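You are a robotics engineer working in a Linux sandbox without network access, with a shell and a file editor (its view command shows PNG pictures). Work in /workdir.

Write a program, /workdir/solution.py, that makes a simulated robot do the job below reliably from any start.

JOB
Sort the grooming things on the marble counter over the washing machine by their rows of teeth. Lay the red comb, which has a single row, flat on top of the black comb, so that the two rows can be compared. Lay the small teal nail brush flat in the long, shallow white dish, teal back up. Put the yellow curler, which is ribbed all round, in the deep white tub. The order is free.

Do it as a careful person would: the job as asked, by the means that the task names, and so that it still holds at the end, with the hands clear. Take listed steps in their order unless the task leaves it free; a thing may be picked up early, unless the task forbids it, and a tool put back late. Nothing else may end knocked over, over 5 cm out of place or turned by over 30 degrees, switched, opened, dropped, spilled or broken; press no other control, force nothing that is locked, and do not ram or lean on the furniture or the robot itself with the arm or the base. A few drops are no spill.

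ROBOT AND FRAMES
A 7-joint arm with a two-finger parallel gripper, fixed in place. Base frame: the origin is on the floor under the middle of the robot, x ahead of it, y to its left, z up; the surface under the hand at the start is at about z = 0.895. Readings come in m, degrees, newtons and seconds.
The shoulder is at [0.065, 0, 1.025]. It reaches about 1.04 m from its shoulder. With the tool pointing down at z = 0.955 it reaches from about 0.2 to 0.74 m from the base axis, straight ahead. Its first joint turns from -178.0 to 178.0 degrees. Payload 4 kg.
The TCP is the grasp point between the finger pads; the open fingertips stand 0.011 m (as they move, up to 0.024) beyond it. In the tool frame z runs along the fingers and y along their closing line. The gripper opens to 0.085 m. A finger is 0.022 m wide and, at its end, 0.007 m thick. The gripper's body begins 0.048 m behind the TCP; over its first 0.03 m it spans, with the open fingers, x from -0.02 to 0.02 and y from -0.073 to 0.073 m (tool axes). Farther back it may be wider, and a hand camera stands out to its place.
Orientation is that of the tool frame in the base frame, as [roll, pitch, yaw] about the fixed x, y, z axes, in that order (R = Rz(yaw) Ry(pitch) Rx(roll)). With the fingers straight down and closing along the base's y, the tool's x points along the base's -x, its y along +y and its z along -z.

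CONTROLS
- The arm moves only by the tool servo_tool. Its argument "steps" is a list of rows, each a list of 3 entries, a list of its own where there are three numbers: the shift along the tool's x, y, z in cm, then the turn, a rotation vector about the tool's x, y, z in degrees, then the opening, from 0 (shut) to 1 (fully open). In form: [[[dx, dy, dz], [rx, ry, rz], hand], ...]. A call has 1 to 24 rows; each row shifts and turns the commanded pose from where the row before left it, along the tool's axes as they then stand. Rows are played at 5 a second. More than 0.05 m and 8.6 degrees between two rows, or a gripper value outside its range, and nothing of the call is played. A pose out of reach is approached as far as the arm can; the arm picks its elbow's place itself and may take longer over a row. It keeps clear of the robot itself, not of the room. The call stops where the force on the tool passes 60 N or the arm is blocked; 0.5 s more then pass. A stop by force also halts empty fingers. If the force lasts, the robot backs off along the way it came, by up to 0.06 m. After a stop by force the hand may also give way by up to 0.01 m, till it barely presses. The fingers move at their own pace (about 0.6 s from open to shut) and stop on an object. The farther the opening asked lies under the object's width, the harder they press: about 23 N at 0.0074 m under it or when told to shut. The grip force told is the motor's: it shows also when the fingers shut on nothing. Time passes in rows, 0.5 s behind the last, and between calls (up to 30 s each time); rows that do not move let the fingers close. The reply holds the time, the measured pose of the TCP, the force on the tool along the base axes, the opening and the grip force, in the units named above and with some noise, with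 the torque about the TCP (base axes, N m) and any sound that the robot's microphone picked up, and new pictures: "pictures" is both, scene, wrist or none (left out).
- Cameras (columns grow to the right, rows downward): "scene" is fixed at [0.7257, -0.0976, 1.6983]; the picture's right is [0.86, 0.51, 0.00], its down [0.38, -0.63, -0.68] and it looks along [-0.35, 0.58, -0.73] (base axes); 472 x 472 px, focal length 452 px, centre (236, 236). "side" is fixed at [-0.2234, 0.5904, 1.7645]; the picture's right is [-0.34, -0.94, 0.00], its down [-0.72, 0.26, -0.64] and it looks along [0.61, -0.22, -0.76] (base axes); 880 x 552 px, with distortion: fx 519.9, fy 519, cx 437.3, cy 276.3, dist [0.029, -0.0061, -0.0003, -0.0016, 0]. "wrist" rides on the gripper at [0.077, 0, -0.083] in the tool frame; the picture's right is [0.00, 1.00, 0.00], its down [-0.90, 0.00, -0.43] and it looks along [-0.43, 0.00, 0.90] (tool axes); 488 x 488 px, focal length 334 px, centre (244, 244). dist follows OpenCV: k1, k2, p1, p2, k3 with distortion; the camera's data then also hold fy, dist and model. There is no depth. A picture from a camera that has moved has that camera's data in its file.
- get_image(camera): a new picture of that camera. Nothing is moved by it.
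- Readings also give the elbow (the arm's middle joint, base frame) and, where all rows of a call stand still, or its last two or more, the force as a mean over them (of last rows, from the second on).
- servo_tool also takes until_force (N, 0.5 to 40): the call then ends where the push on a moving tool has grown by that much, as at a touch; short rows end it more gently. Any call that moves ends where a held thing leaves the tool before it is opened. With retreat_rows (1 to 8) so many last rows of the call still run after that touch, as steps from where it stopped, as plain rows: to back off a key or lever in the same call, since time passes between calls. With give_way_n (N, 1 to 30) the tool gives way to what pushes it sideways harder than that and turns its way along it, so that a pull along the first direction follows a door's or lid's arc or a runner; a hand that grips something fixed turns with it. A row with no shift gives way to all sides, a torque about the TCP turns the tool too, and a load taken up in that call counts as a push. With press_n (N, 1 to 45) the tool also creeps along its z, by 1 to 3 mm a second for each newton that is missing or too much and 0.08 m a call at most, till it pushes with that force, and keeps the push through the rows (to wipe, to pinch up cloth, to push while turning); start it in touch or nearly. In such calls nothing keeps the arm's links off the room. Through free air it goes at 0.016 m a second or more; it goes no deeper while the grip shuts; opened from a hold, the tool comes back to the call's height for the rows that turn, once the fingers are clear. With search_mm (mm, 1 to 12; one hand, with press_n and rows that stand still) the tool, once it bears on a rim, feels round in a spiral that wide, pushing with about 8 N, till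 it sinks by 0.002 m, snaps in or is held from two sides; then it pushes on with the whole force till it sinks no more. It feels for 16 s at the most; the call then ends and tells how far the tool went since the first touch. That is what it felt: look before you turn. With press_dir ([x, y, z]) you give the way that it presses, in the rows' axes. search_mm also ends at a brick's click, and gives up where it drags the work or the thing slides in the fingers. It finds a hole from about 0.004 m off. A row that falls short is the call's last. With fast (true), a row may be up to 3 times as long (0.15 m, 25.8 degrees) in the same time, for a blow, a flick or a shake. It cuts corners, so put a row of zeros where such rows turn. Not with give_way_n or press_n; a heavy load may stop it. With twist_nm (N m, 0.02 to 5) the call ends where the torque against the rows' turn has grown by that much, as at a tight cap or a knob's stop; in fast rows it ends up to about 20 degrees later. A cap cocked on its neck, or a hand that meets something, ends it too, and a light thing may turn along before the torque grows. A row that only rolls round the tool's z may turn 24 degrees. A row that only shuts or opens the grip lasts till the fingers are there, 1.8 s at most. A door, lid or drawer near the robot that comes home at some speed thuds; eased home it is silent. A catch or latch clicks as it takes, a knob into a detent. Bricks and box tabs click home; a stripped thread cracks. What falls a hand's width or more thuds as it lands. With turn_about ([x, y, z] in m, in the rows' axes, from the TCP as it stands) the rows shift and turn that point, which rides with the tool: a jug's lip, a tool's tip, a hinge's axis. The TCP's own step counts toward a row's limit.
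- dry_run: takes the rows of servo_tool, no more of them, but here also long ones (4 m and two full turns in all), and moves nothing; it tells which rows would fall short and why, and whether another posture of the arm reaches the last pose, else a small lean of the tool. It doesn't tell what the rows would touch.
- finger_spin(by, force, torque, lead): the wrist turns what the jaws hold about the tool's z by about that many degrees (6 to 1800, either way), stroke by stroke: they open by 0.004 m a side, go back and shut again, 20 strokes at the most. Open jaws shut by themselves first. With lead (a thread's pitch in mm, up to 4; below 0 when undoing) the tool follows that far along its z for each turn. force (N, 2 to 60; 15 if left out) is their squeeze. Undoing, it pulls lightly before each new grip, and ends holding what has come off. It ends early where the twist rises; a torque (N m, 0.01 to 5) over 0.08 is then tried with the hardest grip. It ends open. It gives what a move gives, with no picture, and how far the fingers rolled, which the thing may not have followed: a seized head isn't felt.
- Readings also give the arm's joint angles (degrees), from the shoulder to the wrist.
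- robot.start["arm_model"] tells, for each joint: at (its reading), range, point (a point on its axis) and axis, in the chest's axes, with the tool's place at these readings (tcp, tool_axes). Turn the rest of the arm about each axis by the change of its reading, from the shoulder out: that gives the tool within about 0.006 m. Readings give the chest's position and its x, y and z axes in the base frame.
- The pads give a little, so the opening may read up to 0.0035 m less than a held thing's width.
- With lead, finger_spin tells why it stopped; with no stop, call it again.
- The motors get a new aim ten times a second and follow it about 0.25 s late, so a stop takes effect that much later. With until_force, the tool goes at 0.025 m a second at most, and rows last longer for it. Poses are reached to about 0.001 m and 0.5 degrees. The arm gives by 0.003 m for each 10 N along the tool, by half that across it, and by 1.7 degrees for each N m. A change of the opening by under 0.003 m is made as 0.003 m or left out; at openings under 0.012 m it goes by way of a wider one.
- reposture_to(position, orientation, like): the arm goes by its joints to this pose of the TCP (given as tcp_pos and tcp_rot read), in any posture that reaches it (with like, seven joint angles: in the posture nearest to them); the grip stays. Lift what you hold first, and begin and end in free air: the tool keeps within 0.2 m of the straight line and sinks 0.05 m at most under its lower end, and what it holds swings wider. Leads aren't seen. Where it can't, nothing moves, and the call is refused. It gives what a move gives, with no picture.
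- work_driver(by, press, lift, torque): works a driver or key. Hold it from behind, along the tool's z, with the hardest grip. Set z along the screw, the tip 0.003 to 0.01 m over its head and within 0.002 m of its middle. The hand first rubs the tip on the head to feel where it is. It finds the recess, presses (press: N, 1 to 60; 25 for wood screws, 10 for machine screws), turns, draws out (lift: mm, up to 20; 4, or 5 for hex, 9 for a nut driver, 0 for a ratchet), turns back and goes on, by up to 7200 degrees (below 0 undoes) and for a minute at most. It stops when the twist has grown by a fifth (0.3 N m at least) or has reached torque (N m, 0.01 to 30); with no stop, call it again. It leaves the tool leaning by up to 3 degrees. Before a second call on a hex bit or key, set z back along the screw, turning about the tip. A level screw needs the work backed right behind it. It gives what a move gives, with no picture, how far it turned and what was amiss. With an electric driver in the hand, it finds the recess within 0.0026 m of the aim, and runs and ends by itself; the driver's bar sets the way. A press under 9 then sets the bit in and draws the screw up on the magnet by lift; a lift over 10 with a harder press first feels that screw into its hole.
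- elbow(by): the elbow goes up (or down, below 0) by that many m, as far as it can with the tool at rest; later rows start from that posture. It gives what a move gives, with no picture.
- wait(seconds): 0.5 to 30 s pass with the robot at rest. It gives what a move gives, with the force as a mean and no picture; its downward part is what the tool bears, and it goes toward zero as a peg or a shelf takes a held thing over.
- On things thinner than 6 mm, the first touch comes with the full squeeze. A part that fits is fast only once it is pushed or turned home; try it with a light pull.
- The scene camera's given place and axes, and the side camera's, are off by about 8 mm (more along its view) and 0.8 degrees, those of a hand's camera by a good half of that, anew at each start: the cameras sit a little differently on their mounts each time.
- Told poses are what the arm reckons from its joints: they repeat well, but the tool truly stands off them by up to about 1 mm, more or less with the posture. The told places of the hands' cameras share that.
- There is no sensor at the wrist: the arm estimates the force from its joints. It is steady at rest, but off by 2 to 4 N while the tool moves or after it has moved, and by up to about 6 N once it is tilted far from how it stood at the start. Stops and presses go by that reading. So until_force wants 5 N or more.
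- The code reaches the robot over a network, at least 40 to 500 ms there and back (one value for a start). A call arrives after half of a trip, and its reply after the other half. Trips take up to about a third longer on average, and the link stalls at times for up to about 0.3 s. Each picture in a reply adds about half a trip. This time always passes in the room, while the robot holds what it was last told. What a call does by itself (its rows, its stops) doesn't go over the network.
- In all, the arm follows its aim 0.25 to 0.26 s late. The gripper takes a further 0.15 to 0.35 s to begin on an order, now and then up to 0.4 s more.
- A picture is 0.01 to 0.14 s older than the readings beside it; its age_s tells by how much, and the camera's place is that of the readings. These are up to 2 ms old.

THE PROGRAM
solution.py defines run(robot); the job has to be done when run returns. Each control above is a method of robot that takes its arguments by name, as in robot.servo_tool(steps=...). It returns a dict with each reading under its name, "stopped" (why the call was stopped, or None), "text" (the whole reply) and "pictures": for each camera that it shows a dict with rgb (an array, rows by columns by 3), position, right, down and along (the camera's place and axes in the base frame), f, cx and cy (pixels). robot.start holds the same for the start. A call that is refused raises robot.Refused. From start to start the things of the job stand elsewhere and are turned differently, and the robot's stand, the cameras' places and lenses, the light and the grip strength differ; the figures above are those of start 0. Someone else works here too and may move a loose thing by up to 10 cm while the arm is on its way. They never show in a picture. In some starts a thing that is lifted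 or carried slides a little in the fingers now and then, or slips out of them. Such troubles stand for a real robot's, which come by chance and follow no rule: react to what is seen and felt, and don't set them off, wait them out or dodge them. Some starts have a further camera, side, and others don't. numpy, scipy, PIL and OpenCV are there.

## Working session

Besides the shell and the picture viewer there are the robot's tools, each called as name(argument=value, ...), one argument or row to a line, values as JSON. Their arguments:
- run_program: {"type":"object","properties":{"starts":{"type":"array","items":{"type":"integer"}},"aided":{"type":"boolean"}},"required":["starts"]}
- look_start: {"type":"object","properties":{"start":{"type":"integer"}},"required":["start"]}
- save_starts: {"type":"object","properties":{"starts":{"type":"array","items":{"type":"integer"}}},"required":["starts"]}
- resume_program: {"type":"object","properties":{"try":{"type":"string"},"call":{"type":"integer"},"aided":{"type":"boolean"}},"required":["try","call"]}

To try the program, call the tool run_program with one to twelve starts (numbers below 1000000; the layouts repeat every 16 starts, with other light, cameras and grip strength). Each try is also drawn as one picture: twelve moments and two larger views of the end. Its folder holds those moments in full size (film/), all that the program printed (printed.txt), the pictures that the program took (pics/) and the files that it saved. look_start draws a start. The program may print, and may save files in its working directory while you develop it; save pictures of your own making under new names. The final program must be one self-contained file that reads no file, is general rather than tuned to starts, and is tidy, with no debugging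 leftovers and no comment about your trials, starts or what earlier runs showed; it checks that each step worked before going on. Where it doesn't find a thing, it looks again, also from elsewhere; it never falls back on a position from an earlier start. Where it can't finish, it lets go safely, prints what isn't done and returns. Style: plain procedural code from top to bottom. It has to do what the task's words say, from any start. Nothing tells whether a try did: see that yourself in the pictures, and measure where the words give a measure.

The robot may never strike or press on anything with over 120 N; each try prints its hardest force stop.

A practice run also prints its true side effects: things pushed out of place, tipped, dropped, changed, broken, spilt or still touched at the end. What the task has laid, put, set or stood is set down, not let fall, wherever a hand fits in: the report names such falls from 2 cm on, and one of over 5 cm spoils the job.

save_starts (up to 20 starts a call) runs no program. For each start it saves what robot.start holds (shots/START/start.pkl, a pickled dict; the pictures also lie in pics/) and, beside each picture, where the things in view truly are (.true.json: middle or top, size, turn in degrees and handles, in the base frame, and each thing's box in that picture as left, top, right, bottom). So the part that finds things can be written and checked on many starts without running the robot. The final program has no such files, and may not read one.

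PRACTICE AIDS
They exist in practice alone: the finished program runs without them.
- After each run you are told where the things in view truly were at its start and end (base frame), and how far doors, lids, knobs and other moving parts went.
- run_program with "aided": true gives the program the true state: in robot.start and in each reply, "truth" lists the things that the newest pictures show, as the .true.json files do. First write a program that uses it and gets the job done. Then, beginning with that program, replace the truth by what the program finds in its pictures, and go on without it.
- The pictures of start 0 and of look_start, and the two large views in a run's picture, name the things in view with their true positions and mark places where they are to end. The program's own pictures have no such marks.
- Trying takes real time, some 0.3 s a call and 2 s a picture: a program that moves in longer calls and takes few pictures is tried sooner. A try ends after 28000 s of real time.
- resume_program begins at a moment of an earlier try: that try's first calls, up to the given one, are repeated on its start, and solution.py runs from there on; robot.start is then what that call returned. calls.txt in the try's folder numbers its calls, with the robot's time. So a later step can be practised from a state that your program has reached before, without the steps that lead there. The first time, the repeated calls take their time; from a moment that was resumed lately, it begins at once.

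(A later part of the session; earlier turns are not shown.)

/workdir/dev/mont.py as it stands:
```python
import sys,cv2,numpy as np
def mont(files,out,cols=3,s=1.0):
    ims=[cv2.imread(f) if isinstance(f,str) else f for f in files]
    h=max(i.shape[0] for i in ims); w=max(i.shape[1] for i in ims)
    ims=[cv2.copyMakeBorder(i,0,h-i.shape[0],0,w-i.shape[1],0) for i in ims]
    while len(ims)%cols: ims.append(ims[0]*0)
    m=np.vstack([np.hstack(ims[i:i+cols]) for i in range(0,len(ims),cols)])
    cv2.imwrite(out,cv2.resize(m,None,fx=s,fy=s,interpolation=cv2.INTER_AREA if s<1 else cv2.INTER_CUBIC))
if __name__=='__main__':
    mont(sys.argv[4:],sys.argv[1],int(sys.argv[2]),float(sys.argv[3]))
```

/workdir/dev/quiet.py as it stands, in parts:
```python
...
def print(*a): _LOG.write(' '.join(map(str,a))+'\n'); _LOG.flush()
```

View /tmp/m.png

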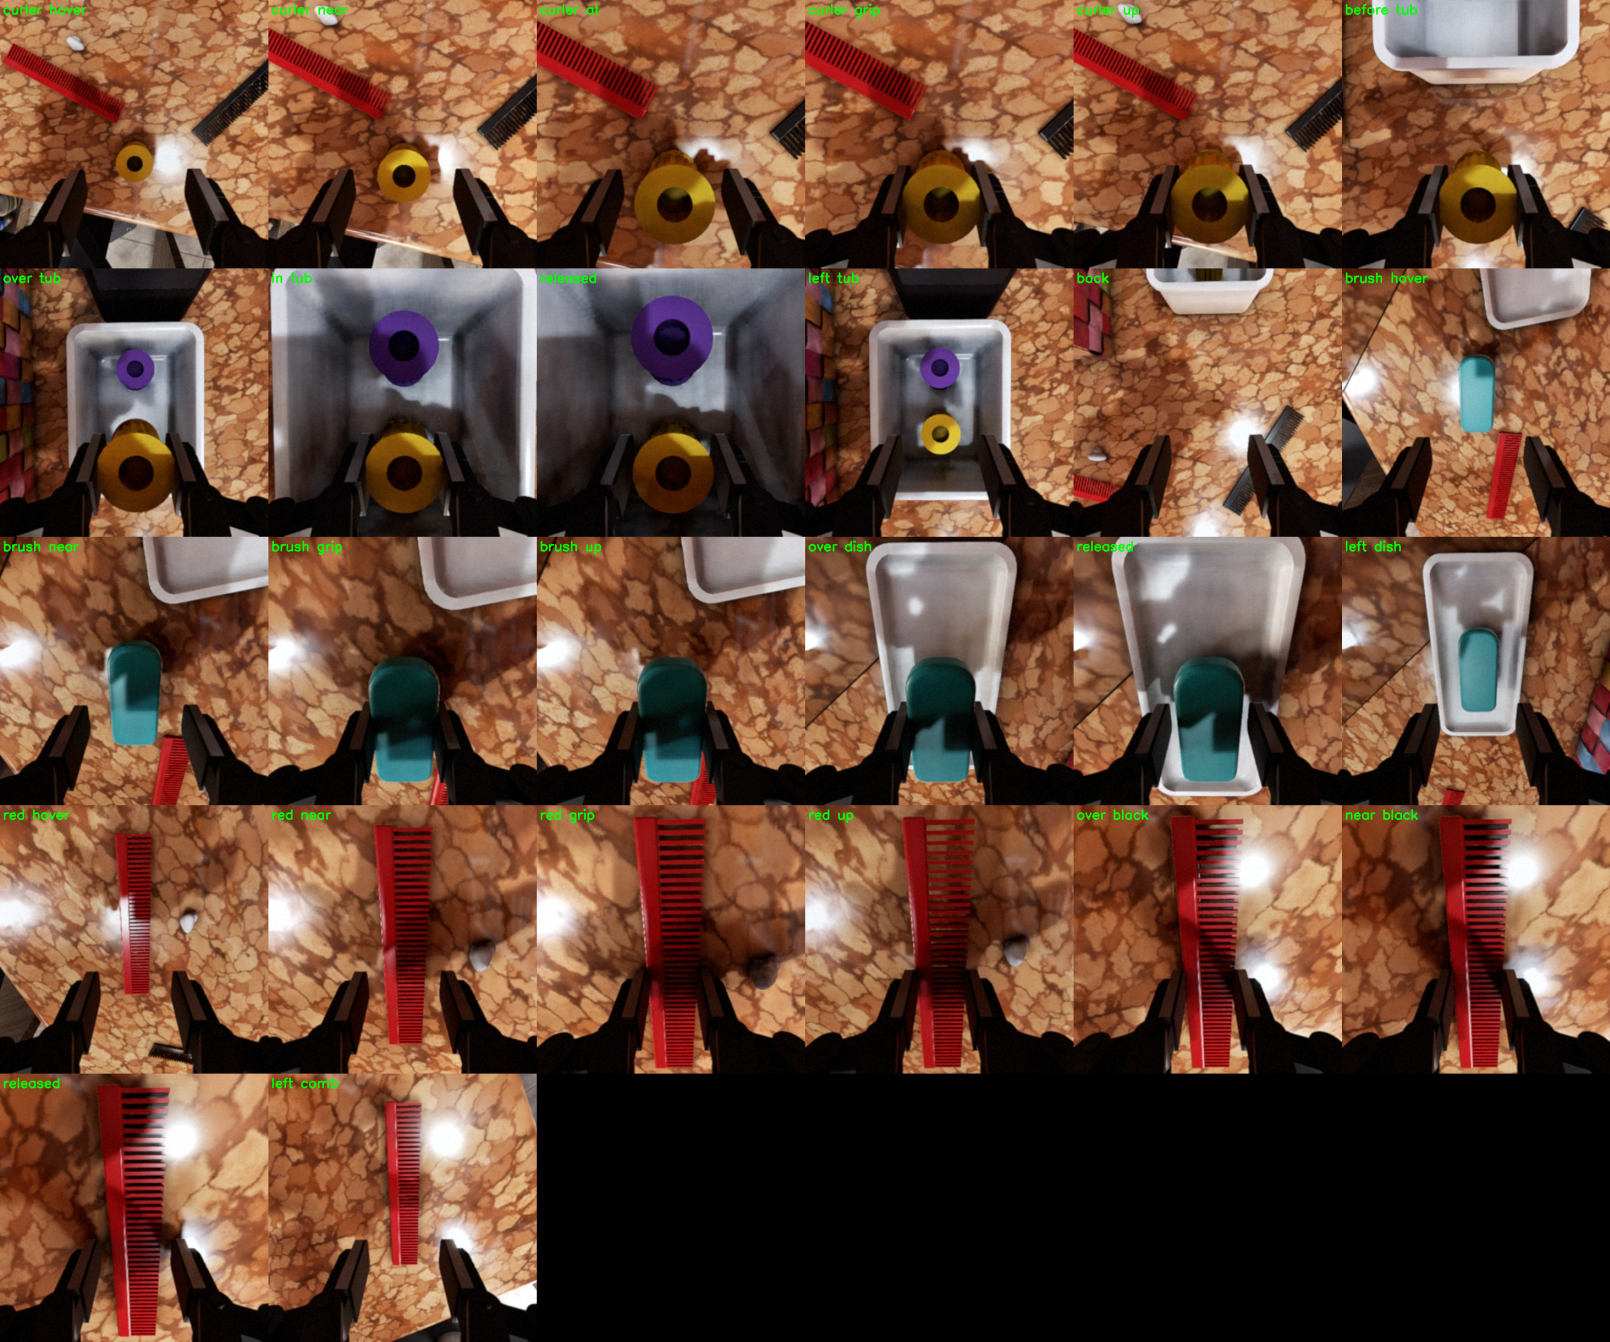

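run_program(
  starts=[19,20,22,23,24,25,26,27,29,30],
  aided=true,
)

```text
start 19: the program ran to its end; ended at 106 s after 46 calls; force stops 0; side effects: none; picture: runs/006_start19/film.png
truly, at the start (base frame, m): comb middle [0.311, 0.433, 0.897], turned 58.0 degrees; comb middle [0.458, 0.382, 0.897], turned -62.0 degrees; bench nail brush middle [0.178, 0.447, 0.911], turned -81.0 degrees; wax disc dish top [0.218, 0.673, 0.899], turned -45.0 degrees; hair curler middle [0.423, 0.255, 0.925], turned -1.0 degrees; white plastic tub top [0.725, 0.533, 0.899], turned -45.0 degrees; cotton wool ball middle [0.39, 0.494, 0.902]; washing machine programme dial middle [0.34, 0.261, 0.757], turned to 0.0 degrees (shut 0.0, open 270.0)
truly, at the end (base frame, m): comb middle [0.458, 0.383, 0.901], turned -62.0 degrees; comb middle [0.458, 0.382, 0.897], turned -62.0 degrees; bench nail brush middle [0.219, 0.673, 0.915], turned -45.0 degrees; wax disc dish top [0.218, 0.673, 0.899], turned -45.0 degrees; hair curler middle [0.704, 0.529, 0.917], turned -52.0 degrees; white plastic tub top [0.714, 0.523, 0.899], turned -45.0 degrees; cotton wool ball middle [0.39, 0.494, 0.902]; washing machine programme dial middle [0.34, 0.261, 0.757], turned to 0.0 degrees (shut 0.0, open 270.0); white plastic tub middle [0.714, 0.523, 0.934], turned -45.0 degrees; hair curler middle [0.747, 0.556, 0.929], turned -48.0 degrees; wax disc dish middle [0.218, 0.673, 0.901], turned -45.0 degrees; right woven basket middle [0.482, 0.805, 1.02], turned -45.0 degrees; manicure case middle [0.821, 0.615, 0.971], turned -45.0 degrees; light blue cleaning cloth middle [0.471, 0.781, 1.171], its own corners [[0.446, 0.789, 1.155], [0.521, 0.73, 1.157], [0.563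, 0.794, 1.155], [0.384, 0.873, 1.158]], 41% lying open; right woven basket lid middle [0.481, 0.803, 1.15], turned to -0.0 degrees (shut 0.0, open 92.0)
truly, parts that move: washing machine programme dial turns from 0 (shut) to 270 (open) degrees: 0 at the start, 0 to 0 on the way, 0 at the end; right woven basket lid turns from 0 (shut) to 92 (open) degrees: -0 at the start, -0 to -0 on the way, -0 at the end; towel radiator return valve turns from 0 (shut) to 180 (open) degrees: 180 at the start, 180 to 180 on the way, 180 at the end; washing machine door turns from 0 (shut) to 125 (open) degrees: 0 at the start, 0 to 0 on the way, 0 at the end

start 20: the program ran to its end; ended at 114 s after 46 calls; force stops 0; side effects: none; picture: runs/006_start20/film.png
truly, at the start (base frame, m): comb middle [0.229, 0.286, 0.897], turned 138.0 degrees; comb middle [0.483, 0.34, 0.897], turned 22.0 degrees; bench nail brush middle [0.204, 0.48, 0.911], turned -17.0 degrees; wax disc dish top [0.13, 0.619, 0.899], turned -45.0 degrees; hair curler middle [0.34, 0.265, 0.925], turned 71.0 degrees; white plastic tub top [0.638, 0.479, 0.899], turned -45.0 degrees; cotton wool ball middle [0.32, 0.423, 0.902]; wax disc dish middle [0.13, 0.619, 0.901], turned -45.0 degrees; washing machine power key middle [0.076, 0.389, 0.768], slid to -0.0 (shut 0.0, open 0.004); washing machine half load key middle [0.104, 0.361, 0.768], slid to -0.0 (shut 0.0, open 0.004); washing machine soap drawer middle [0.016, 0.55, 0.777], slid to 0.0 (shut 0.0, open 0.15)
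truly, at the end (base frame, m): comb middle [0.482, 0.34, 0.901], turned 22.0 degrees; comb middle [0.483, 0.34, 0.897], turned 22.0 degrees; bench nail brush middle [0.223, 0.429, 0.911], turned 11.0 degrees; wax disc dish top [0.13, 0.619, 0.899], turned -45.0 degrees; hair curler middle [0.623, 0.464, 0.929], turned 73.0 degrees; cotton wool ball middle [0.32, 0.423, 0.902]; white plastic tub middle [0.638, 0.479, 0.934], turned -45.0 degrees; hair curler middle [0.666, 0.508, 0.929], turned -45.0 degrees; manicure case middle [0.733, 0.561, 0.971], turned -45.0 degrees; washing machine programme dial middle [0.269, 0.19, 0.757], turned to 0.0 degrees (shut 0.0, open 270.0); right woven basket middle [0.412, 0.734, 1.02], turned -45.0 degrees; light blue cleaning cloth middle [0.401, 0.71, 1.171], its own corners [[0.376, 0.718, 1.155], [0.451, 0.659, 1.157], [0.493, 0.723, 1.155], [0.313, 0.802, 1.158]], 41% lying open; right trainer middle [0.864, 0.22, 1.1], turned 134.0 degrees; right woven basket lid middle [0.41, 0.733, 1.15], turned to -0.0 degrees (shut 0.0, open 92.0); towel radiator return valve middle [0.637, 0.623, 1.3], turned to 180.0 degrees (shut 0.0, open 180.0); washing machine half load key middle [0.104, 0.361, 0.768], slid to -0.0 (shut 0.0, open 0.004)
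truly, parts that move: washing machine power key slides from 0 (shut) to 4 (open) mm: -0 at the start, -0 to -0 on the way, -0 at the end; washing machine half load key slides from 0 (shut) to 4 (open) mm: -0 at the start, -0 to -0 on the way, -0 at the end; washing machine soap drawer slides from 0 (shut) to 150 (open) mm: 0 at the start, 0 to 0 on the way, 0 at the end; washing machine programme dial turns from 0 (shut) to 270 (open) degrees: 0 at the start, 0 to 0 on the way, 0 at the end; right woven basket lid turns from 0 (shut) to 92 (open) degrees: -0 at the start, -0 to -0 on the way, -0 at the end; towel radiator return valve turns from 0 (shut) to 180 (open) degrees: 180 at the start, 180 to 180 on the way, 180 at the end; washing machine door turns from 0 (shut) to 125 (open) degrees: 0 at the start, 0 to 0 on the way, 0 at the end

start 22: the program ran to its end; ended at 98 s after 46 calls; force stops 1, the hardest at 78 N; side effects: wipe tub tipped; curler purple tipped; wipe tub was pushed out of place; wipe tub is still touched; picture: runs/006_start22/film.png
truly, at the start (base frame, m): comb middle [0.342, 0.244, 0.897], turned -53.0 degrees; comb middle [0.559, 0.297, 0.897], turned -69.0 degrees; bench nail brush middle [0.182, 0.431, 0.911], turned -31.0 degrees; wax disc dish top [0.238, 0.521, 0.899], turned 151.0 degrees; hair curler middle [0.44, 0.13, 0.925], turned -103.0 degrees; white plastic tub top [0.728, 0.405, 0.899], turned -45.0 degrees; cotton wool ball middle [0.355, 0.459, 0.902]; washing machine programme dial middle [0.304, 0.225, 0.757], turned to 0.0 degrees (shut 0.0, open 270.0)
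truly, at the end (base frame, m): comb middle [0.342, 0.245, 0.897], turned -53.0 degrees; comb middle [0.57, 0.3, 0.897], turned -64.0 degrees; bench nail brush middle [0.182, 0.431, 0.911], turned -31.0 degrees; wax disc dish top [0.258, 0.559, 0.899], turned 151.0 degrees; hair curler middle [0.548, 0.238, 0.913], turned 142.0 degrees; white plastic tub top [0.482, 0.321, 1.012], turned 23.0 degrees; white plastic tub middle [0.502, 0.33, 1.04], turned 23.0 degrees; hair curler middle [0.504, 0.384, 1.016], turned 17.0 degrees; cotton wool ball middle [0.355, 0.459, 0.902]; manicure case middle [0.823, 0.486, 0.971], turned -45.0 degrees; washing machine programme dial middle [0.304, 0.225, 0.757], turned to 0.0 degrees (shut 0.0, open 270.0); wax disc dish middle [0.258, 0.559, 0.901], turned 151.0 degrees; white sock basket middle [0.959, 0.195, 0.92], turned -45.0 degrees
truly, parts that move: washing machine programme dial turns from 0 (shut) to 270 (open) degrees: 0 at the start, 0 to 0 on the way, 0 at the end; right woven basket lid turns from 0 (shut) to 92 (open) degrees: -0 at the start, -0 to -0 on the way, -0 at the end; towel radiator return valve turns from 0 (shut) to 180 (open) degrees: 180 at the start, 180 to 180 on the way, 180 at the end; door thumb turn turns from 0 (shut) to 90 (open) degrees: -0 at the start, -0 to -0 on the way, -0 at the end; dotted shoe rack clear flap turns from 0 (shut) to 170 (open) degrees: -0 at the start, -0 to -0 on the way, -0 at the end

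start 23: the program ran to its end; ended at 91 s after 47 calls; force stops 0; side effects: none; picture: runs/006_start23/film.png
truly, at the start (base frame, m): comb middle [0.368, 0.36, 0.897], turned 33.0 degrees; comb middle [0.44, 0.285, 0.897], turned -143.0 degrees; bench nail brush middle [0.236, 0.397, 0.911], turned 103.0 degrees; wax disc dish top [0.27, 0.528, 0.899], turned 135.0 degrees; hair curler middle [0.52, 0.192, 0.925], turned 1.0 degrees; white plastic tub top [0.728, 0.46, 0.899], turned -45.0 degrees; wax disc dish middle [0.27, 0.528, 0.901], turned 135.0 degrees; washing machine power key middle [0.111, 0.425, 0.768], slid to -0.0 (shut 0.0, open 0.004); washing machine half load key middle [0.139, 0.396, 0.768], slid to -0.0 (shut 0.0, open 0.004); cotton wool ball middle [0.355, 0.459, 0.902]; washing machine soap drawer middle [0.051, 0.585, 0.777], slid to 0.0 (shut 0.0, open 0.15)
truly, at the end (base frame, m): comb middle [0.44, 0.285, 0.901], turned -143.0 degrees; comb middle [0.44, 0.285, 0.897], turned -143.0 degrees; bench nail brush middle [0.163, 0.447, 0.911], turned 103.0 degrees; wax disc dish top [0.27, 0.528, 0.899], turned 135.0 degrees; hair curler middle [0.706, 0.438, 0.929], turned 24.0 degrees; white plastic tub top [0.723, 0.456, 0.899], turned -45.0 degrees; cotton wool ball middle [0.355, 0.459, 0.902]; washing machine programme dial middle [0.304, 0.225, 0.757], turned to 0.0 degrees (shut 0.0, open 270.0); wax disc dish middle [0.27, 0.528, 0.901], turned 135.0 degrees; white plastic tub middle [0.723, 0.456, 0.934], turned -45.0 degrees; hair curler middle [0.751, 0.483, 0.929], turned -46.0 degrees; washing machine half load key middle [0.139, 0.396, 0.768], slid to -0.0 (shut 0.0, open 0.004); washing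 machine power key middle [0.111, 0.425, 0.768], slid to -0.0 (shut 0.0, open 0.004)
truly, parts that move: washing machine power key slides from 0 (shut) to 4 (open) mm: -0 at the start, -0 to -0 on the way, -0 at the end; washing machine half load key slides from 0 (shut) to 4 (open) mm: -0 at the start, -0 to -0 on the way, -0 at the end; washing machine soap drawer slides from 0 (shut) to 150 (open) mm: 0 at the start, 0 to 0 on the way, 0 at the end; washing machine programme dial turns from 0 (shut) to 270 (open) degrees: 0 at the start, 0 to 0 on the way, 0 at the end; right woven basket lid turns from 0 (shut) to 92 (open) degrees: -0 at the start, -0 to -0 on the way, -0 at the end; towel radiator return valve turns from 0 (shut) to 180 (open) degrees: 180 at the start, 180 to 180 on the way, 180 at the end; dotted shoe rack clear flap turns from 0 (shut) to 170 (open) degrees: -0 at the start, -0 to -0 on the way, -0 at the end; towel radiator supply valve turns from 0 (shut) to 180 (open) degrees: 0 at the start, 0 to 0 on the way, 0 at the end

start 24: the program ran to its end; ended at 107 s after 47 calls; force stops 2, the hardest at 69 N; side effects: wipe tub was pushed out of place; comb black was pushed out of place; picture: runs/006_start24/film.png
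truly, at the start (base frame, m): comb middle [0.33, 0.335, 0.897], turned 179.0 degrees; comb middle [0.616, 0.344, 0.897], turned -19.0 degrees; bench nail brush middle [0.271, 0.496, 0.911], turned 130.0 degrees; wax disc dish top [0.243, 0.648, 0.899], turned -45.0 degrees; hair curler middle [0.452, 0.24, 0.925], turned -1.0 degrees; white plastic tub top [0.751, 0.508, 0.899], turned -45.0 degrees; cotton wool ball middle [0.39, 0.494, 0.902]; wax disc dish middle [0.243, 0.648, 0.901], turned -45.0 degrees; washing machine half load key middle [0.175, 0.432, 0.768], slid to -0.0 (shut 0.0, open 0.004); washing machine power key middle [0.147, 0.46, 0.768], slid to -0.0 (shut 0.0, open 0.004)
truly, at the end (base frame, m): comb middle [0.33, 0.336, 0.897], turned 179.0 degrees; comb middle [0.642, 0.388, 0.897], turned -21.0 degrees; bench nail brush middle [0.289, 0.469, 0.911], turned 131.0 degrees; wax disc dish top [0.243, 0.647, 0.899], turned -45.0 degrees; hair curler middle [0.509, 0.329, 0.929], turned 23.0 degrees; white plastic tub top [0.557, 0.345, 0.899], turned 71.0 degrees; white plastic tub middle [0.557, 0.345, 0.934], turned 71.0 degrees; hair curler middle [0.524, 0.363, 0.929], turned 102.0 degrees; cotton wool ball middle [0.39, 0.494, 0.902]; manicure case middle [0.846, 0.589, 0.971], turned -45.0 degrees; white sock basket middle [0.994, 0.231, 0.92], turned -45.0 degrees; towel radiator return valve middle [0.708, 0.694, 1.3], turned to 180.0 degrees (shut 0.0, open 180.0); dotted shoe rack clear flap middle [0.938, 0.036, 1.016], turned to -0.0 degrees (shut 0.0, open 170.0)
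truly, parts that move: washing machine half load key slides from 0 (shut) to 4 (open) mm: -0 at the start, -0 to -0 on the way, -0 at the end; washing machine power key slides from 0 (shut) to 4 (open) mm: -0 at the start, -0 to -0 on the way, -0 at the end; washing machine programme dial turns from 0 (shut) to 270 (open) degrees: 0 at the start, 0 to 0 on the way, 0 at the end; right woven basket lid turns from 0 (shut) to 92 (open) degrees: -0 at the start, -0 to -0 on the way, -0 at the end; towel radiator return valve turns from 0 (shut) to 180 (open) degrees: 180 at the start, 180 to 180 on the way, 180 at the end; dotted shoe rack clear flap turns from 0 (shut) to 170 (open) degrees: -0 at the start, -0 to -0 on the way, -0 at the end

start 25: the program ran to its end; ended at 102 s after 46 calls; force stops 1, the hardest at 72 N; side effects: wipe tub was pushed out of place; comb black was pushed out of place; picture: runs/006_start25/film.png
truly, at the start (base frame, m): comb middle [0.279, 0.389, 0.897], turned -120.0 degrees; comb middle [0.564, 0.37, 0.897], turned 115.0 degrees; bench nail brush middle [0.225, 0.552, 0.911], turned 122.0 degrees; wax disc dish top [0.32, 0.626, 0.899], turned -50.0 degrees; hair curler middle [0.477, 0.466, 0.925], turned -145.0 degrees; white plastic tub top [0.759, 0.5, 0.899], turned -45.0 degrees
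truly, at the end (base frame, m): comb middle [0.28, 0.39, 0.897], turned -122.0 degrees; comb middle [0.628, 0.372, 0.897], turned 84.0 degrees; bench nail brush middle [0.217, 0.502, 0.911], turned 85.0 degrees; wax disc dish top [0.352, 0.652, 0.899], turned -52.0 degrees; hair curler middle [0.551, 0.418, 0.929], turned -177.0 degrees; white plastic tub top [0.548, 0.37, 0.899], turned -16.0 degrees; white plastic tub middle [0.548, 0.37, 0.934], turned -16.0 degrees; hair curler middle [0.588, 0.409, 0.929], turned -8.0 degrees; cotton wool ball middle [0.39, 0.494, 0.902]; manicure case middle [0.854, 0.582, 0.971], turned -45.0 degrees; washing machine programme dial middle [0.34, 0.261, 0.757], turned to 0.0 degrees (shut 0.0, open 270.0); wax disc dish middle [0.352, 0.652, 0.901], turned -52.0 degrees; right woven basket middle [0.482, 0.805, 1.02], turned -45.0 degrees; light blue cleaning cloth middle [0.471, 0.781, 1.171], its own corners [[0.446, 0.789, 1.155], [0.521, 0.73, 1.157], [0.563, 0.794, 1.155], [0.384, 0.873, 1.158]], 41% lying open; towel radiator return valve middle [0.708, 0.694, 1.3], turned to 180.0 degrees (shut 0.0, open 180.0)
truly, parts that move: washing machine programme dial turns from 0 (shut) to 270 (open) degrees: 0 at the start, 0 to 0 on the way, 0 at the end; right woven basket lid turns from 0 (shut) to 92 (open) degrees: -0 at the start, -0 to -0 on the way, -0 at the end; washing machine half load key slides from 0 (shut) to 4 (open) mm: -0 at the start, -0 to -0 on the way, -0 at the end; towel radiator return valve turns from 0 (shut) to 180 (open) degrees: 180 at the start, 180 to 180 on the way, 180 at the end; towel radiator supply valve turns from 0 (shut) to 180 (open) degrees: 0 at the start, 0 to 0 on the way, 0 at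 the end; washing machine door turns from 0 (shut) to 125 (open) degrees: 0 at the start, 0 to 0 on the way, 0 at the end

start 26: the program ran to its end; ended at 101 s after 46 calls; force stops 0; side effects: none; picture: runs/006_start26/film.png
truly, at the start (base frame, m): comb middle [0.358, 0.28, 0.897], turned 45.0 degrees; comb middle [0.497, 0.308, 0.897], turned -34.0 degrees; bench nail brush middle [0.144, 0.45, 0.911], turned 164.0 degrees; wax disc dish top [0.232, 0.542, 0.899], turned -49.0 degrees; hair curler middle [0.444, 0.243, 0.925], turned -144.0 degrees; cotton wool ball middle [0.319, 0.424, 0.902]; wax disc dish middle [0.232, 0.542, 0.901], turned -49.0 degrees; washing machine programme dial middle [0.269, 0.19, 0.757], turned to 0.0 degrees (shut 0.0, open 270.0)
truly, at the end (base frame, m): comb middle [0.388, 0.271, 0.899], turned 22.0 degrees; comb middle [0.498, 0.309, 0.897], turned -33.0 degrees; bench nail brush middle [0.231, 0.543, 0.915], turned 131.0 degrees; wax disc dish top [0.232, 0.542, 0.899], turned -49.0 degrees; hair curler middle [0.671, 0.417, 0.929], turned -132.0 degrees; cotton wool ball middle [0.319, 0.424, 0.902]; white plastic tub middle [0.686, 0.432, 0.934], turned -45.0 degrees; hair curler middle [0.714, 0.46, 0.929], turned -45.0 degrees; manicure case middle [0.781, 0.513, 0.971], turned -45.0 degrees; washing machine programme dial middle [0.269, 0.19, 0.757], turned to 0.0 degrees (shut 0.0, open 270.0); wax disc dish middle [0.232, 0.542, 0.901], turned -49.0 degrees; right woven basket middle [0.411, 0.734, 1.02], turned -45.0 degrees; light blue cleaning cloth middle [0.4, 0.71, 1.171], its own corners [[0.376, 0.718, 1.155], [0.451, 0.659, 1.157], [0.492, 0.723, 1.155], [0.313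, 0.802, 1.158]], 41% lying open
truly, parts that move: washing machine programme dial turns from 0 (shut) to 270 (open) degrees: 0 at the start, 0 to 0 on the way, 0 at the end; right woven basket lid turns from 0 (shut) to 92 (open) degrees: -0 at the start, -0 to -0 on the way, -0 at the end; towel radiator return valve turns from 0 (shut) to 180 (open) degrees: 180 at the start, 180 to 180 on the way, 180 at the end; washing machine half load key slides from 0 (shut) to 4 (open) mm: -0 at the start, -0 to -0 on the way, -0 at the end; towel radiator supply valve turns from 0 (shut) to 180 (open) degrees: 0 at the start, 0 to 0 on the way, 0 at the end; washing machine door turns from 0 (shut) to 125 (open) degrees: 0 at the start, 0 to 0 on the way, 0 at the end

start 27: the program ran to its end; ended at 97 s after 46 calls; force stops 0; side effects: none; picture: runs/006_start27/film.png
truly, at the start (base frame, m): comb middle [0.371, 0.19, 0.897], turned 138.0 degrees; comb middle [0.475, 0.372, 0.897], turned -11.0 degrees; bench nail brush middle [0.206, 0.39, 0.911], turned 152.0 degrees; wax disc dish top [0.291, 0.502, 0.899], turned -133.0 degrees; hair curler middle [0.398, 0.253, 0.925], turned -34.0 degrees; white plastic tub top [0.719, 0.397, 0.899], turned -45.0 degrees
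truly, at the end (base frame, m): comb middle [0.474, 0.372, 0.901], turned -11.0 degrees; comb middle [0.475, 0.373, 0.897], turned -11.0 degrees; bench nail brush middle [0.163, 0.451, 0.911], turned 150.0 degrees; wax disc dish top [0.291, 0.502, 0.899], turned -133.0 degrees; hair curler middle [0.704, 0.382, 0.929], turned -26.0 degrees; white plastic tub top [0.719, 0.397, 0.899], turned -45.0 degrees; cotton wool ball middle [0.355, 0.459, 0.902]; wax disc dish middle [0.291, 0.502, 0.901], turned -133.0 degrees; white plastic tub middle [0.719, 0.397, 0.934], turned -45.0 degrees; hair curler middle [0.747, 0.425, 0.929], turned -45.0 degrees; washing machine programme dial middle [0.304, 0.225, 0.757], turned to 0.0 degrees (shut 0.0, open 270.0); manicure case middle [0.814, 0.478, 0.971], turned -45.0 degrees; right woven basket middle [0.447, 0.77, 1.02], turned -45.0 degrees; washing machine half load key middle [0.139, 0.396, 0.768], slid to -0.0 (shut 0.0, open 0.004); light blue cleaning cloth middle [0.436, 0.746, 1.171], its own corners [[0.411, 0.754, 1.155], [0.486, 0.695, 1.157], [0.528, 0.758, 1.155], [0.348, 0.837, 1.158]], 41% lying open; right woven basket lid middle [0.445, 0.768, 1.15], turned to -0.0 degrees (shut 0.0, open 92.0)
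truly, parts that move: washing machine programme dial turns from 0 (shut) to 270 (open) degrees: 0 at the start, 0 to 0 on the way, 0 at the end; right woven basket lid turns from 0 (shut) to 92 (open) degrees: -0 at the start, -0 to -0 on the way, -0 at the end; towel radiator return valve turns from 0 (shut) to 180 (open) degrees: 180 at the start, 180 to 180 on the way, 180 at the end; washing machine half load key slides from 0 (shut) to 4 (open) mm: -0 at the start, -0 to -0 on the way, -0 at the end; washing machine power key slides from 0 (shut) to 4 (open) mm: -0 at the start, -0 to -0 on the way, -0 at the end; dotted shoe rack clear flap turns from 0 (shut) to 170 (open) degrees: -0 at the start, -0 to -0 on the way, -0 at the end; washing machine soap drawer slides from 0 (shut) to 150 (open) mm: 0 at the start, 0 to 0 on the way, 0 at the end; washing machine door turns from 0 (shut) to 125 (open) degrees: 0 at the start, 0 to 0 on the way, 0 at the end

start 29: the program ran to its end; ended at 105 s after 46 calls; force stops 0; side effects: none; picture: runs/006_start29/film.png
truly, at the start (base frame, m): comb middle [0.431, 0.098, 0.897], turned -48.0 degrees; comb middle [0.537, 0.221, 0.897], turned 47.0 degrees; bench nail brush middle [0.204, 0.313, 0.911], turned 177.0 degrees; wax disc dish top [0.227, 0.53, 0.899], turned 168.0 degrees; hair curler middle [0.339, 0.285, 0.925], turned -115.0 degrees; white plastic tub top [0.666, 0.344, 0.899], turned -45.0 degrees; cotton wool ball middle [0.319, 0.424, 0.902]; white plastic tub middle [0.666, 0.344, 0.934], turned -45.0 degrees; wax disc dish middle [0.227, 0.53, 0.901], turned 168.0 degrees; hair curler middle [0.694, 0.372, 0.929], turned -45.0 degrees; washing machine programme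 dial middle [0.269, 0.19, 0.757], turned to 0.0 degrees (shut 0.0, open 270.0)
truly, at the end (base frame, m): comb middle [0.537, 0.221, 0.901], turned 47.0 degrees; comb middle [0.537, 0.221, 0.897], turned 47.0 degrees; bench nail brush middle [0.227, 0.53, 0.915], turned 168.0 degrees; wax disc dish top [0.227, 0.53, 0.899], turned 168.0 degrees; hair curler middle [0.649, 0.328, 0.929], turned -115.0 degrees; white plastic tub middle [0.666, 0.344, 0.934], turned -45.0 degrees; hair curler middle [0.694, 0.372, 0.929], turned -45.0 degrees; manicure case middle [0.761, 0.425, 0.971], turned -45.0 degrees; cotton wool ball middle [0.319, 0.424, 0.902]; right trainer middle [0.863, 0.22, 1.1], turned 134.0 degrees; washing machine programme dial middle [0.269, 0.19, 0.757], turned to 0.0 degrees (shut 0.0, open 270.0); white sock basket middle [0.923, 0.16, 0.92], turned -45.0 degrees; dotted shoe rack clear flap middle [0.867, -0.034, 1.016], turned to -0.0 degrees (shut 0.0, open 170.0); left trainer middle [0.944, 0.14, 1.1], turned 135.0 degrees; right trainer middle [0.863, 0.22, 0.741], turned 134.0 degrees
truly, parts that move: washing machine programme dial turns from 0 (shut) to 270 (open) degrees: 0 at the start, 0 to 0 on the way, 0 at the end; right woven basket lid turns from 0 (shut) to 92 (open) degrees: -0 at the start, -0 to -0 on the way, -0 at the end; towel radiator return valve turns from 0 (shut) to 180 (open) degrees: 180 at the start, 180 to 180 on the way, 180 at the end; washing machine half load key slides from 0 (shut) to 4 (open) mm: -0 at the start, -0 to -0 on the way, -0 at the end; washing machine power key slides from 0 (shut) to 4 (open) mm: -0 at the start, -0 to -0 on the way, -0 at the end; dotted shoe rack clear flap turns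 from 0 (shut) to 170 (open) degrees: -0 at the start, -0 to -0 on the way, -0 at the end; washing machine soap drawer slides from 0 (shut) to 150 (open) mm: 0 at the start, 0 to 0 on the way, 0 at the end; washing machine door turns from 0 (shut) to 125 (open) degrees: 0 at the start, 0 to 0 on the way, 0 at the end

start 30: the program ran to its end; ended at 106 s after 47 calls; force stops 0; side effects: none; picture: runs/006_start30/film.png
truly, at the start (base frame, m): comb middle [0.287, 0.319, 0.897], turned -160.0 degrees; comb middle [0.559, 0.358, 0.897], turned 44.0 degrees; bench nail brush middle [0.156, 0.413, 0.911], turned -143.0 degrees; wax disc dish top [0.148, 0.672, 0.899], turned -45.0 degrees; hair curler middle [0.446, 0.361, 0.925], turned 84.0 degrees; white plastic tub top [0.655, 0.532, 0.899], turned -45.0 degrees; cotton wool ball middle [0.355, 0.459, 0.902]; washing machine half load key middle [0.14, 0.396, 0.768], slid to -0.0 (shut 0.0, open 0.004)
truly, at the end (base frame, m): comb middle [0.559, 0.358, 0.901], turned 44.0 degrees; comb middle [0.559, 0.358, 0.897], turned 44.0 degrees; bench nail brush middle [0.149, 0.672, 0.915], turned -45.0 degrees; wax disc dish top [0.148, 0.672, 0.899], turned -45.0 degrees; hair curler middle [0.64, 0.516, 0.929], turned 85.0 degrees; white plastic tub top [0.655, 0.532, 0.899], turned -45.0 degrees; white plastic tub middle [0.655, 0.532, 0.934], turned -45.0 degrees; hair curler middle [0.684, 0.561, 0.929], turned -45.0 degrees; cotton wool ball middle [0.355, 0.459, 0.902]; manicure case middle [0.751, 0.614, 0.971], turned -45.0 degrees; washing machine programme dial middle [0.304, 0.225, 0.757], turned to 0.0 degrees (shut 0.0, open 270.0); right woven basket middle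 [0.447, 0.769, 1.02], turned -45.0 degrees; towel radiator return valve middle [0.673, 0.659, 1.3], turned to 180.0 degrees (shut 0.0, open 180.0); light blue cleaning cloth middle [0.436, 0.745, 1.171], its own corners [[0.411, 0.754, 1.155], [0.486, 0.694, 1.157], [0.528, 0.758, 1.155], [0.349, 0.837, 1.158]], 41% lying open; white sock basket middle [0.959, 0.195, 0.92], turned -45.0 degrees
truly, parts that move: washing machine half load key slides from 0 (shut) to 4 (open) mm: -0 at the start, -0 to -0 on the way, -0 at the end; washing machine programme dial turns from 0 (shut) to 270 (open) degrees: 0 at the start, 0 to 0 on the way, 0 at the end; right woven basket lid turns from 0 (shut) to 92 (open) degrees: -0 at the start, -0 to -0 on the way, -0 at the end; towel radiator return valve turns from 0 (shut) to 180 (open) degrees: 180 at the start, 180 to 180 on the way, 180 at the end; washing machine door turns from 0 (shut) to 125 (open) degrees: 0 at the start, 0 to 0 on the way, 0 at the end
```

```bash
cd /workdir; cat > dev/hist.py <<'E'
import pickle,sys,numpy as np
for d in sys.argv[1:]:
    L=pickle.load(open(d+'/log.pkl','rb')); print('==',d)
    last={}
    for r in L:
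        out=[]
        k=0
        for t in r['truth']:
            if t['name'] not in('comb','bench nail brush','hair curler','wax disc dish','white plastic tub') or 'centre' not in t: continue
            c=np.array(t['centre']); nm=t['name'].split()[-1]
            old=last.setdefault(nm,[])
            if not any(np.linalg.norm(c-o)<0.003 for o in old):
                if r['tag']: out.append(f"{nm}{t['centre']}y{t['yaw']:.0f}t{t['tilt']}")
                old.append(c)
        if out or r['stopped']: print(' ',r['tag'],'tcp',np.round(r['tcp_pos'],3),r['finger_gap'],*out,(r['stopped'] or '')[:150])
E
python3 dev/hist.py runs/006_start{19,22,26,20}; grep -h tilt runs/006*/trace.txt; grep STOP runs/006*/trace.txt | grep -v 'as much as was asked' | cut -c1-220
```

```text
== runs/006_start19
  curler hover tcp [0.419 0.252 1.049] 0.0599 tub[0.725, 0.533, 0.934]y-45t0 
  curler up tcp [0.418 0.252 0.989] 0.0359 curler[0.423, 0.255, 0.965]y-1t0 
  before tub tcp [0.615 0.423 0.991] 0.0359 curler[0.619, 0.427, 0.968]y8t1 curler[0.754, 0.562, 0.929]y-45t0 
  over tub tcp [0.706 0.514 1.049] 0.0359 curler[0.71, 0.517, 1.025]y8t0 
  in tub tcp [0.705 0.514 0.967] 0.0359 curler[0.708, 0.517, 0.943]y8t1 
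  released tcp [0.706 0.513 0.953] 0.0435 curler[0.709, 0.517, 0.929]y8t0 
  left tub tcp [0.706 0.513 1.042] 0.0473 curler[0.704, 0.529, 0.917]y-52t90 tub[0.714, 0.523, 0.934]y-45t0 curler[0.747, 0.556, 0.929]y-48t0 
  brush hover tcp [0.178 0.448 1.02 ] 0.0551 dish[0.218, 0.673, 0.901]y-45t0 
  brush up tcp [0.177 0.447 0.962] 0.034 brush[0.178, 0.447, 0.941]y-81t0 
  over dish tcp [0.218 0.673 0.961] 0.034 brush[0.218, 0.673, 0.94]y-45t0 
  released tcp [0.219 0.673 0.936] 0.0467 brush[0.219, 0.673, 0.915]y-45t0 
  red up tcp [0.311 0.433 0.944] 0.03 comb[0.311, 0.432, 0.922]y58t0 
  over black tcp [0.458 0.382 0.943] 0.03 comb[0.458, 0.382, 0.922]y-62t0 
  near black tcp [0.457 0.382 0.929] 0.03 comb[0.457, 0.383, 0.907]y-62t0 
  released tcp [0.458 0.383 0.923] 0.0432 comb[0.458, 0.383, 0.901]y-62t0 
== runs/006_start22
  curler up tcp [0.437 0.128 0.99 ] 0.0364 curler[0.439, 0.13, 0.966]y-104t0 
  before tub tcp [0.591 0.271 0.993] 0.0187 curler[0.524, 0.247, 0.913]y-175t90 stopped in row 7: the held thing left the tool; the commanded pose is now the measured one
  left tub tcp [0.711 0.387 1.036] 0.0425 tub[0.727, 0.405, 1.023]y-46t0 curler[0.756, 0.433, 1.018]y-45t0 
  back tcp [0.569 0.247 1.064] 0.0425 tub[0.586, 0.265, 1.051]y-45t1 curler[0.614, 0.293, 1.046]y-45t1 
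  brush hover tcp [0.182 0.432 1.021] 0.0428 tub[0.166, 0.441, 1.001]y59t21 curler[0.129, 0.464, 0.979]y58t21 
  brush near tcp [0.184 0.432 0.974] 0.0436 tub[0.154, 0.45, 0.965]y59t0 curler[0.112, 0.476, 0.96]y59t0 
  brush grip tcp [0.185 0.436 0.971] 0.0 tub[0.145, 0.456, 0.966]y59t14 curler[0.106, 0.48, 0.95]y59t14 
  over dish tcp [0.238 0.52  0.966] 0.0 tub[0.174, 0.503, 0.965]y67t35 dish[0.25, 0.538, 0.901]y148t0 curler[0.138, 0.541, 0.938]y62t39 
  released tcp [0.239 0.522 0.95 ] 0.0284 dish[0.258, 0.559, 0.901]y151t0 tub[0.173, 0.509, 0.962]y64t36 curler[0.14, 0.553, 0.939]y58t39 
  left dish tcp [0.238 0.521 1.02 ] 0.0284 tub[0.173, 0.509, 1.032]y64t36 curler[0.139, 0.553, 1.01]y58t39 
  red hover tcp [0.342 0.244 1.001] 0.0284 tub[0.278, 0.26, 1.013]y40t36 curler[0.266, 0.311, 0.991]y38t40 
  red near tcp [0.342 0.244 0.945] 0.0284 tub[0.278, 0.26, 0.958]y40t37 curler[0.265, 0.313, 0.935]y36t40 
  red up tcp [0.342 0.244 0.971] 0.0144 tub[0.278, 0.261, 0.982]y40t37 curler[0.265, 0.313, 0.959]y36t41 
  over black tcp [0.559 0.296 0.971] 0.0104 comb[0.57, 0.3, 0.897]y-64t0 curler[0.547, 0.24, 0.913]y144t90 tub[0.504, 0.331, 0.981]y23t37 curler[0.506, 0.385, 0.958]y19t41 
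  near black tcp [0.559 0.297 0.956] 0.0104 tub[0.503, 0.33, 0.966]y24t37 curler[0.505, 0.385, 0.942]y20t41 
  released tcp [0.559 0.297 0.947] 0.0288 tub[0.502, 0.33, 0.96]y23t38 curler[0.504, 0.384, 0.937]y17t42 
  left comb tcp [0.559 0.297 1.026] 0.0288 tub[0.502, 0.33, 1.04]y23t38 curler[0.504, 0.384, 1.016]y17t41 
== runs/006_start26
  curler up tcp [0.441 0.241 0.99 ] 0.0364 curler[0.445, 0.243, 0.965]y-145t0 
  before tub tcp [0.578 0.324 0.993] 0.0364 curler[0.581, 0.327, 0.969]y-133t0 
  over tub tcp [0.668 0.415 1.048] 0.0364 curler[0.671, 0.417, 1.024]y-132t0 
  in tub tcp [0.668 0.415 0.969] 0.0364 curler[0.672, 0.417, 0.945]y-132t0 
  released tcp [0.668 0.414 0.953] 0.0468 curler[0.671, 0.417, 0.929]y-132t0 
  brush up tcp [0.145 0.45  0.962] 0.034 brush[0.144, 0.45, 0.942]y163t0 
  over dish tcp [0.233 0.542 0.96 ] 0.034 brush[0.233, 0.543, 0.939]y131t0 
  released tcp [0.232 0.542 0.936] 0.0464 brush[0.231, 0.543, 0.915]y131t0 
  red up tcp [0.357 0.28  0.944] 0.03 comb[0.357, 0.28, 0.922]y45t0 
  over black tcp [0.412 0.29  0.944] 0.0 comb[0.398, 0.276, 0.899]y24t2 stopped in row 5: the held thing left the tool; the commanded pose is now the measured one
  released tcp [0.497 0.308 0.923] 0.0424 comb[0.388, 0.271, 0.899]y22t1 
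== runs/006_start20
  curler up tcp [0.338 0.263 0.99 ] 0.0372 curler[0.34, 0.265, 0.964]y71t0 
  before tub tcp [0.53  0.372 0.994] 0.0372 curler[0.532, 0.374, 0.968]y73t1 
  over tub tcp [0.62  0.461 1.048] 0.0372 curler[0.622, 0.464, 1.022]y73t0 
  in tub tcp [0.62  0.462 0.969] 0.0372 curler[0.622, 0.464, 0.943]y73t0 
  released tcp [0.621 0.462 0.955] 0.0467 curler[0.623, 0.464, 0.929]y73t0 
  brush near tcp [0.204 0.48  0.96 ] 0.056 brush[0.219, 0.427, 0.911]y-17t0 
  brush grip tcp [0.204 0.48  0.932] 0.0 brush[0.223, 0.429, 0.911]y11t77 
  red up tcp [0.229 0.286 0.944] 0.03 comb[0.229, 0.286, 0.922]y138t0 
  over black tcp [0.483 0.339 0.945] 0.03 comb[0.483, 0.339, 0.923]y22t0 
  near black tcp [0.483 0.34  0.929] 0.03 comb[0.482, 0.34, 0.907]y22t0 
  released tcp [0.483 0.34  0.923] 0.0428 comb[0.482, 0.34, 0.901]y22t0 
tilt 32 rel 0 [ 35.   8.   0. 129.  -0.  11.   0.]
tilt 14 rel 0 [ 43.   8.   0. 120.  -0.  38.   0.]
tilt 20 rel 20 [ 12.   8.   0. 122. -16.  33.  40.]
tilt 24 rel 0 [ 23.  17.   0. 112.  -0.  27.   0.]
tilt 34 rel 0 [ 31.  10.   0. 129.   0.   8.   0.]
tilt 34 rel 0 [ 48.  28.   0. 100.  -0.  18.   0.]
tilt 16 rel 0 [ 32.  15.   0. 110.  -0.  38.   0.]
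tilt 18 rel 0 [ 37.  10.   0. 118.   0.  34.   0.]
tilt 10 rel 0 [ 46.  12.   0. 113.  -0.  45.   0.]
tilt 22 rel 0 [ 43.  21.   0. 104.  -0.  33.   0.]
runs/006_start22/trace.txt:STOP stopped in row 7: the held thing left the tool; the commanded pose is now the measured one
runs/006_start22/trace.txt:STOP stopped in row 3: the force on the tool passed its limit at 78 N (the readings are from after the stop); the commanded pose is now the measured one
runs/006_start24/trace.txt:STOP stopped in row 3: the force on the tool passed its limit at 68 N (the readings are from after the stop); the commanded pose is now the measured one
runs/006_start24/trace.txt:STOP stopped in row 3: the force on the tool passed its limit at 69 N (the readings are from after the stop); the commanded pose is now the measured one
runs/006_start25/trace.txt:STOP stopped in row 3: the force on the tool passed its limit at 72 N (the readings are from after the stop); the commanded pose is now the measured one
runs/006_start26/trace.txt:STOP stopped in row 5: the held thing left the tool; the commanded pose is now the measured one
```

```bash
cd /workdir; python3 dev/hist.py runs/006_start{23,24,25,27} | grep -E '==|tub|brush (near|hover|grip)|left the' | grep -vE 'red |black|dish |left comb|before tub|over tub' | cut -c1-170; python3 - <<'E'
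import sys,pickle,cv2; sys.path.insert(0,'dev')
from mont import mont
ims=[]
for n,tags in ((19,['released','left tub']),(20,['brush near','brush up','left comb']),(22,['before tub']),(25,['released']),(26,['over black'])):
    L=pickle.load(open(f'runs/006_start{n}/log.pkl','rb'))
    for t in tags:
        r=[r for r in L if r['tag']==t][0]
        ims.append(cv2.putText(r['pictures']['wrist']['rgb'][...,::-1].copy(),f'{n} {t}',(5,25),0,0.8,(0,255,0),2))
mont(ims,'/tmp/m.png',4,0.7)
E
```

```text
== runs/006_start23
  in tub tcp [0.709 0.441 0.968] 0.0378 curler[0.712, 0.444, 0.944]y23t0 
  left tub tcp [0.709 0.441 1.043] 0.0472 curler[0.706, 0.438, 0.929]y24t0 tub[0.723, 0.456, 0.934]y-45t0 curler[0.751, 0.483, 0.929]y-46t0 
  brush near tcp [0.236 0.397 0.96 ] 0.0554 brush[0.174, 0.44, 0.911]y103t0 
  brush grip tcp [0.236 0.397 0.931] 0.0 brush[0.163, 0.447, 0.911]y103t0 
== runs/006_start24
  curler hover tcp [0.447 0.237 1.047] 0.06 tub[0.751, 0.508, 0.934]y-45t0 
  in tub tcp [0.731 0.488 0.968] 0.0364 curler[0.736, 0.492, 0.944]y11t1 
  left tub tcp [0.731 0.489 1.041] 0.0424 curler[0.735, 0.493, 1.018]y11t0 tub[0.75, 0.508, 1.023]y-45t0 curler[0.779, 0.536, 1.018]y-45t0 
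  back tcp [0.591 0.349 1.063] 0.0424 curler[0.595, 0.352, 1.039]y11t1 tub[0.61, 0.368, 1.044]y-45t1 curler[0.638, 0.396, 1.039]y-45t1 
  brush hover tcp [0.271 0.495 1.021] 0.0432 curler[0.213, 0.515, 0.962]y-7t41 tub[0.263, 0.506, 0.991]y40t33 curler[0.241, 0.54, 0.96]y43t37 
  brush near tcp [0.271 0.497 0.976] 0.044 brush[0.287, 0.474, 0.915]y129t8 curler[0.194, 0.543, 0.95]y-15t8 tub[0.248, 0.526, 0.962]y39t8 curler[0.223, 0.566, 0.95]y41t8
  brush grip tcp [0.272 0.497 0.975] 0.0 brush[0.289, 0.473, 0.911]y129t0 curler[0.193, 0.546, 0.939]y-16t16 tub[0.245, 0.529, 0.96]y39t16 curler[0.222, 0.57, 0.943]y39t1
  released tcp [0.243 0.648 0.96 ] 0.0024 curler[0.201, 0.587, 0.951]y-11t8 curler[0.228, 0.614, 0.945]y60t7 tub[0.258, 0.581, 0.953]y47t12 
  released tcp [0.616 0.344 0.961] 0.0428 comb[0.642, 0.388, 0.897]y-21t0 curler[0.509, 0.329, 0.929]y23t0 tub[0.557, 0.345, 0.934]y71t0 curler[0.524, 0.363, 0.929]y102t0
== runs/006_start25
  curler hover tcp [0.472 0.462 1.047] 0.0604 tub[0.759, 0.5, 0.934]y-45t0 curler[0.787, 0.529, 0.929]y-45t0 
  in tub tcp [0.74  0.479 0.967] 0.0376 curler[0.744, 0.483, 0.944]y-147t0 
  left tub tcp [0.74 0.48 1.04] 0.0424 curler[0.745, 0.483, 1.018]y-147t0 tub[0.759, 0.499, 1.022]y-44t0 curler[0.787, 0.528, 1.017]y-44t0 
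  back tcp [0.599 0.34  1.063] 0.0424 curler[0.604, 0.343, 1.04]y-147t0 tub[0.618, 0.359, 1.045]y-45t0 curler[0.646, 0.387, 1.039]y-44t0 
  brush hover tcp [0.227 0.555 1.02 ] 0.0432 brush[0.225, 0.547, 0.911]y120t0 curler[0.179, 0.571, 0.968]y-136t41 tub[0.221, 0.565, 0.99]y32t34 curler[0.201, 0.599, 0.958
  brush near tcp [0.225 0.551 0.973] 0.044 brush[0.249, 0.506, 0.919]y121t15 curler[0.159, 0.601, 0.937]y-140t15 tub[0.209, 0.577, 0.954]y31t15 curler[0.192, 0.621, 0.937
  brush grip tcp [0.224 0.552 0.971] 0.0 brush[0.252, 0.498, 0.911]y121t0 curler[0.161, 0.603, 0.934]y-141t17 tub[0.21, 0.579, 0.952]y29t17 curler[0.193, 0.622, 0.934]y27
  released tcp [0.32  0.626 0.946] 0.0056 curler[0.237, 0.635, 0.957]y-96t34 tub[0.281, 0.617, 0.964]y59t30 curler[0.254, 0.662, 0.939]y80t34 
  released tcp [0.564 0.37  0.951] 0.042 comb[0.628, 0.372, 0.897]y84t0 curler[0.551, 0.418, 0.929]y-177t0 tub[0.548, 0.37, 0.934]y-16t0 curler[0.588, 0.41, 0.929]y-8t1 
== runs/006_start27
  in tub tcp [0.701 0.38  0.969] 0.0358 curler[0.703, 0.382, 0.944]y-26t0 
  brush near tcp [0.206 0.389 0.96 ] 0.055 brush[0.163, 0.451, 0.911]y150t0 
```

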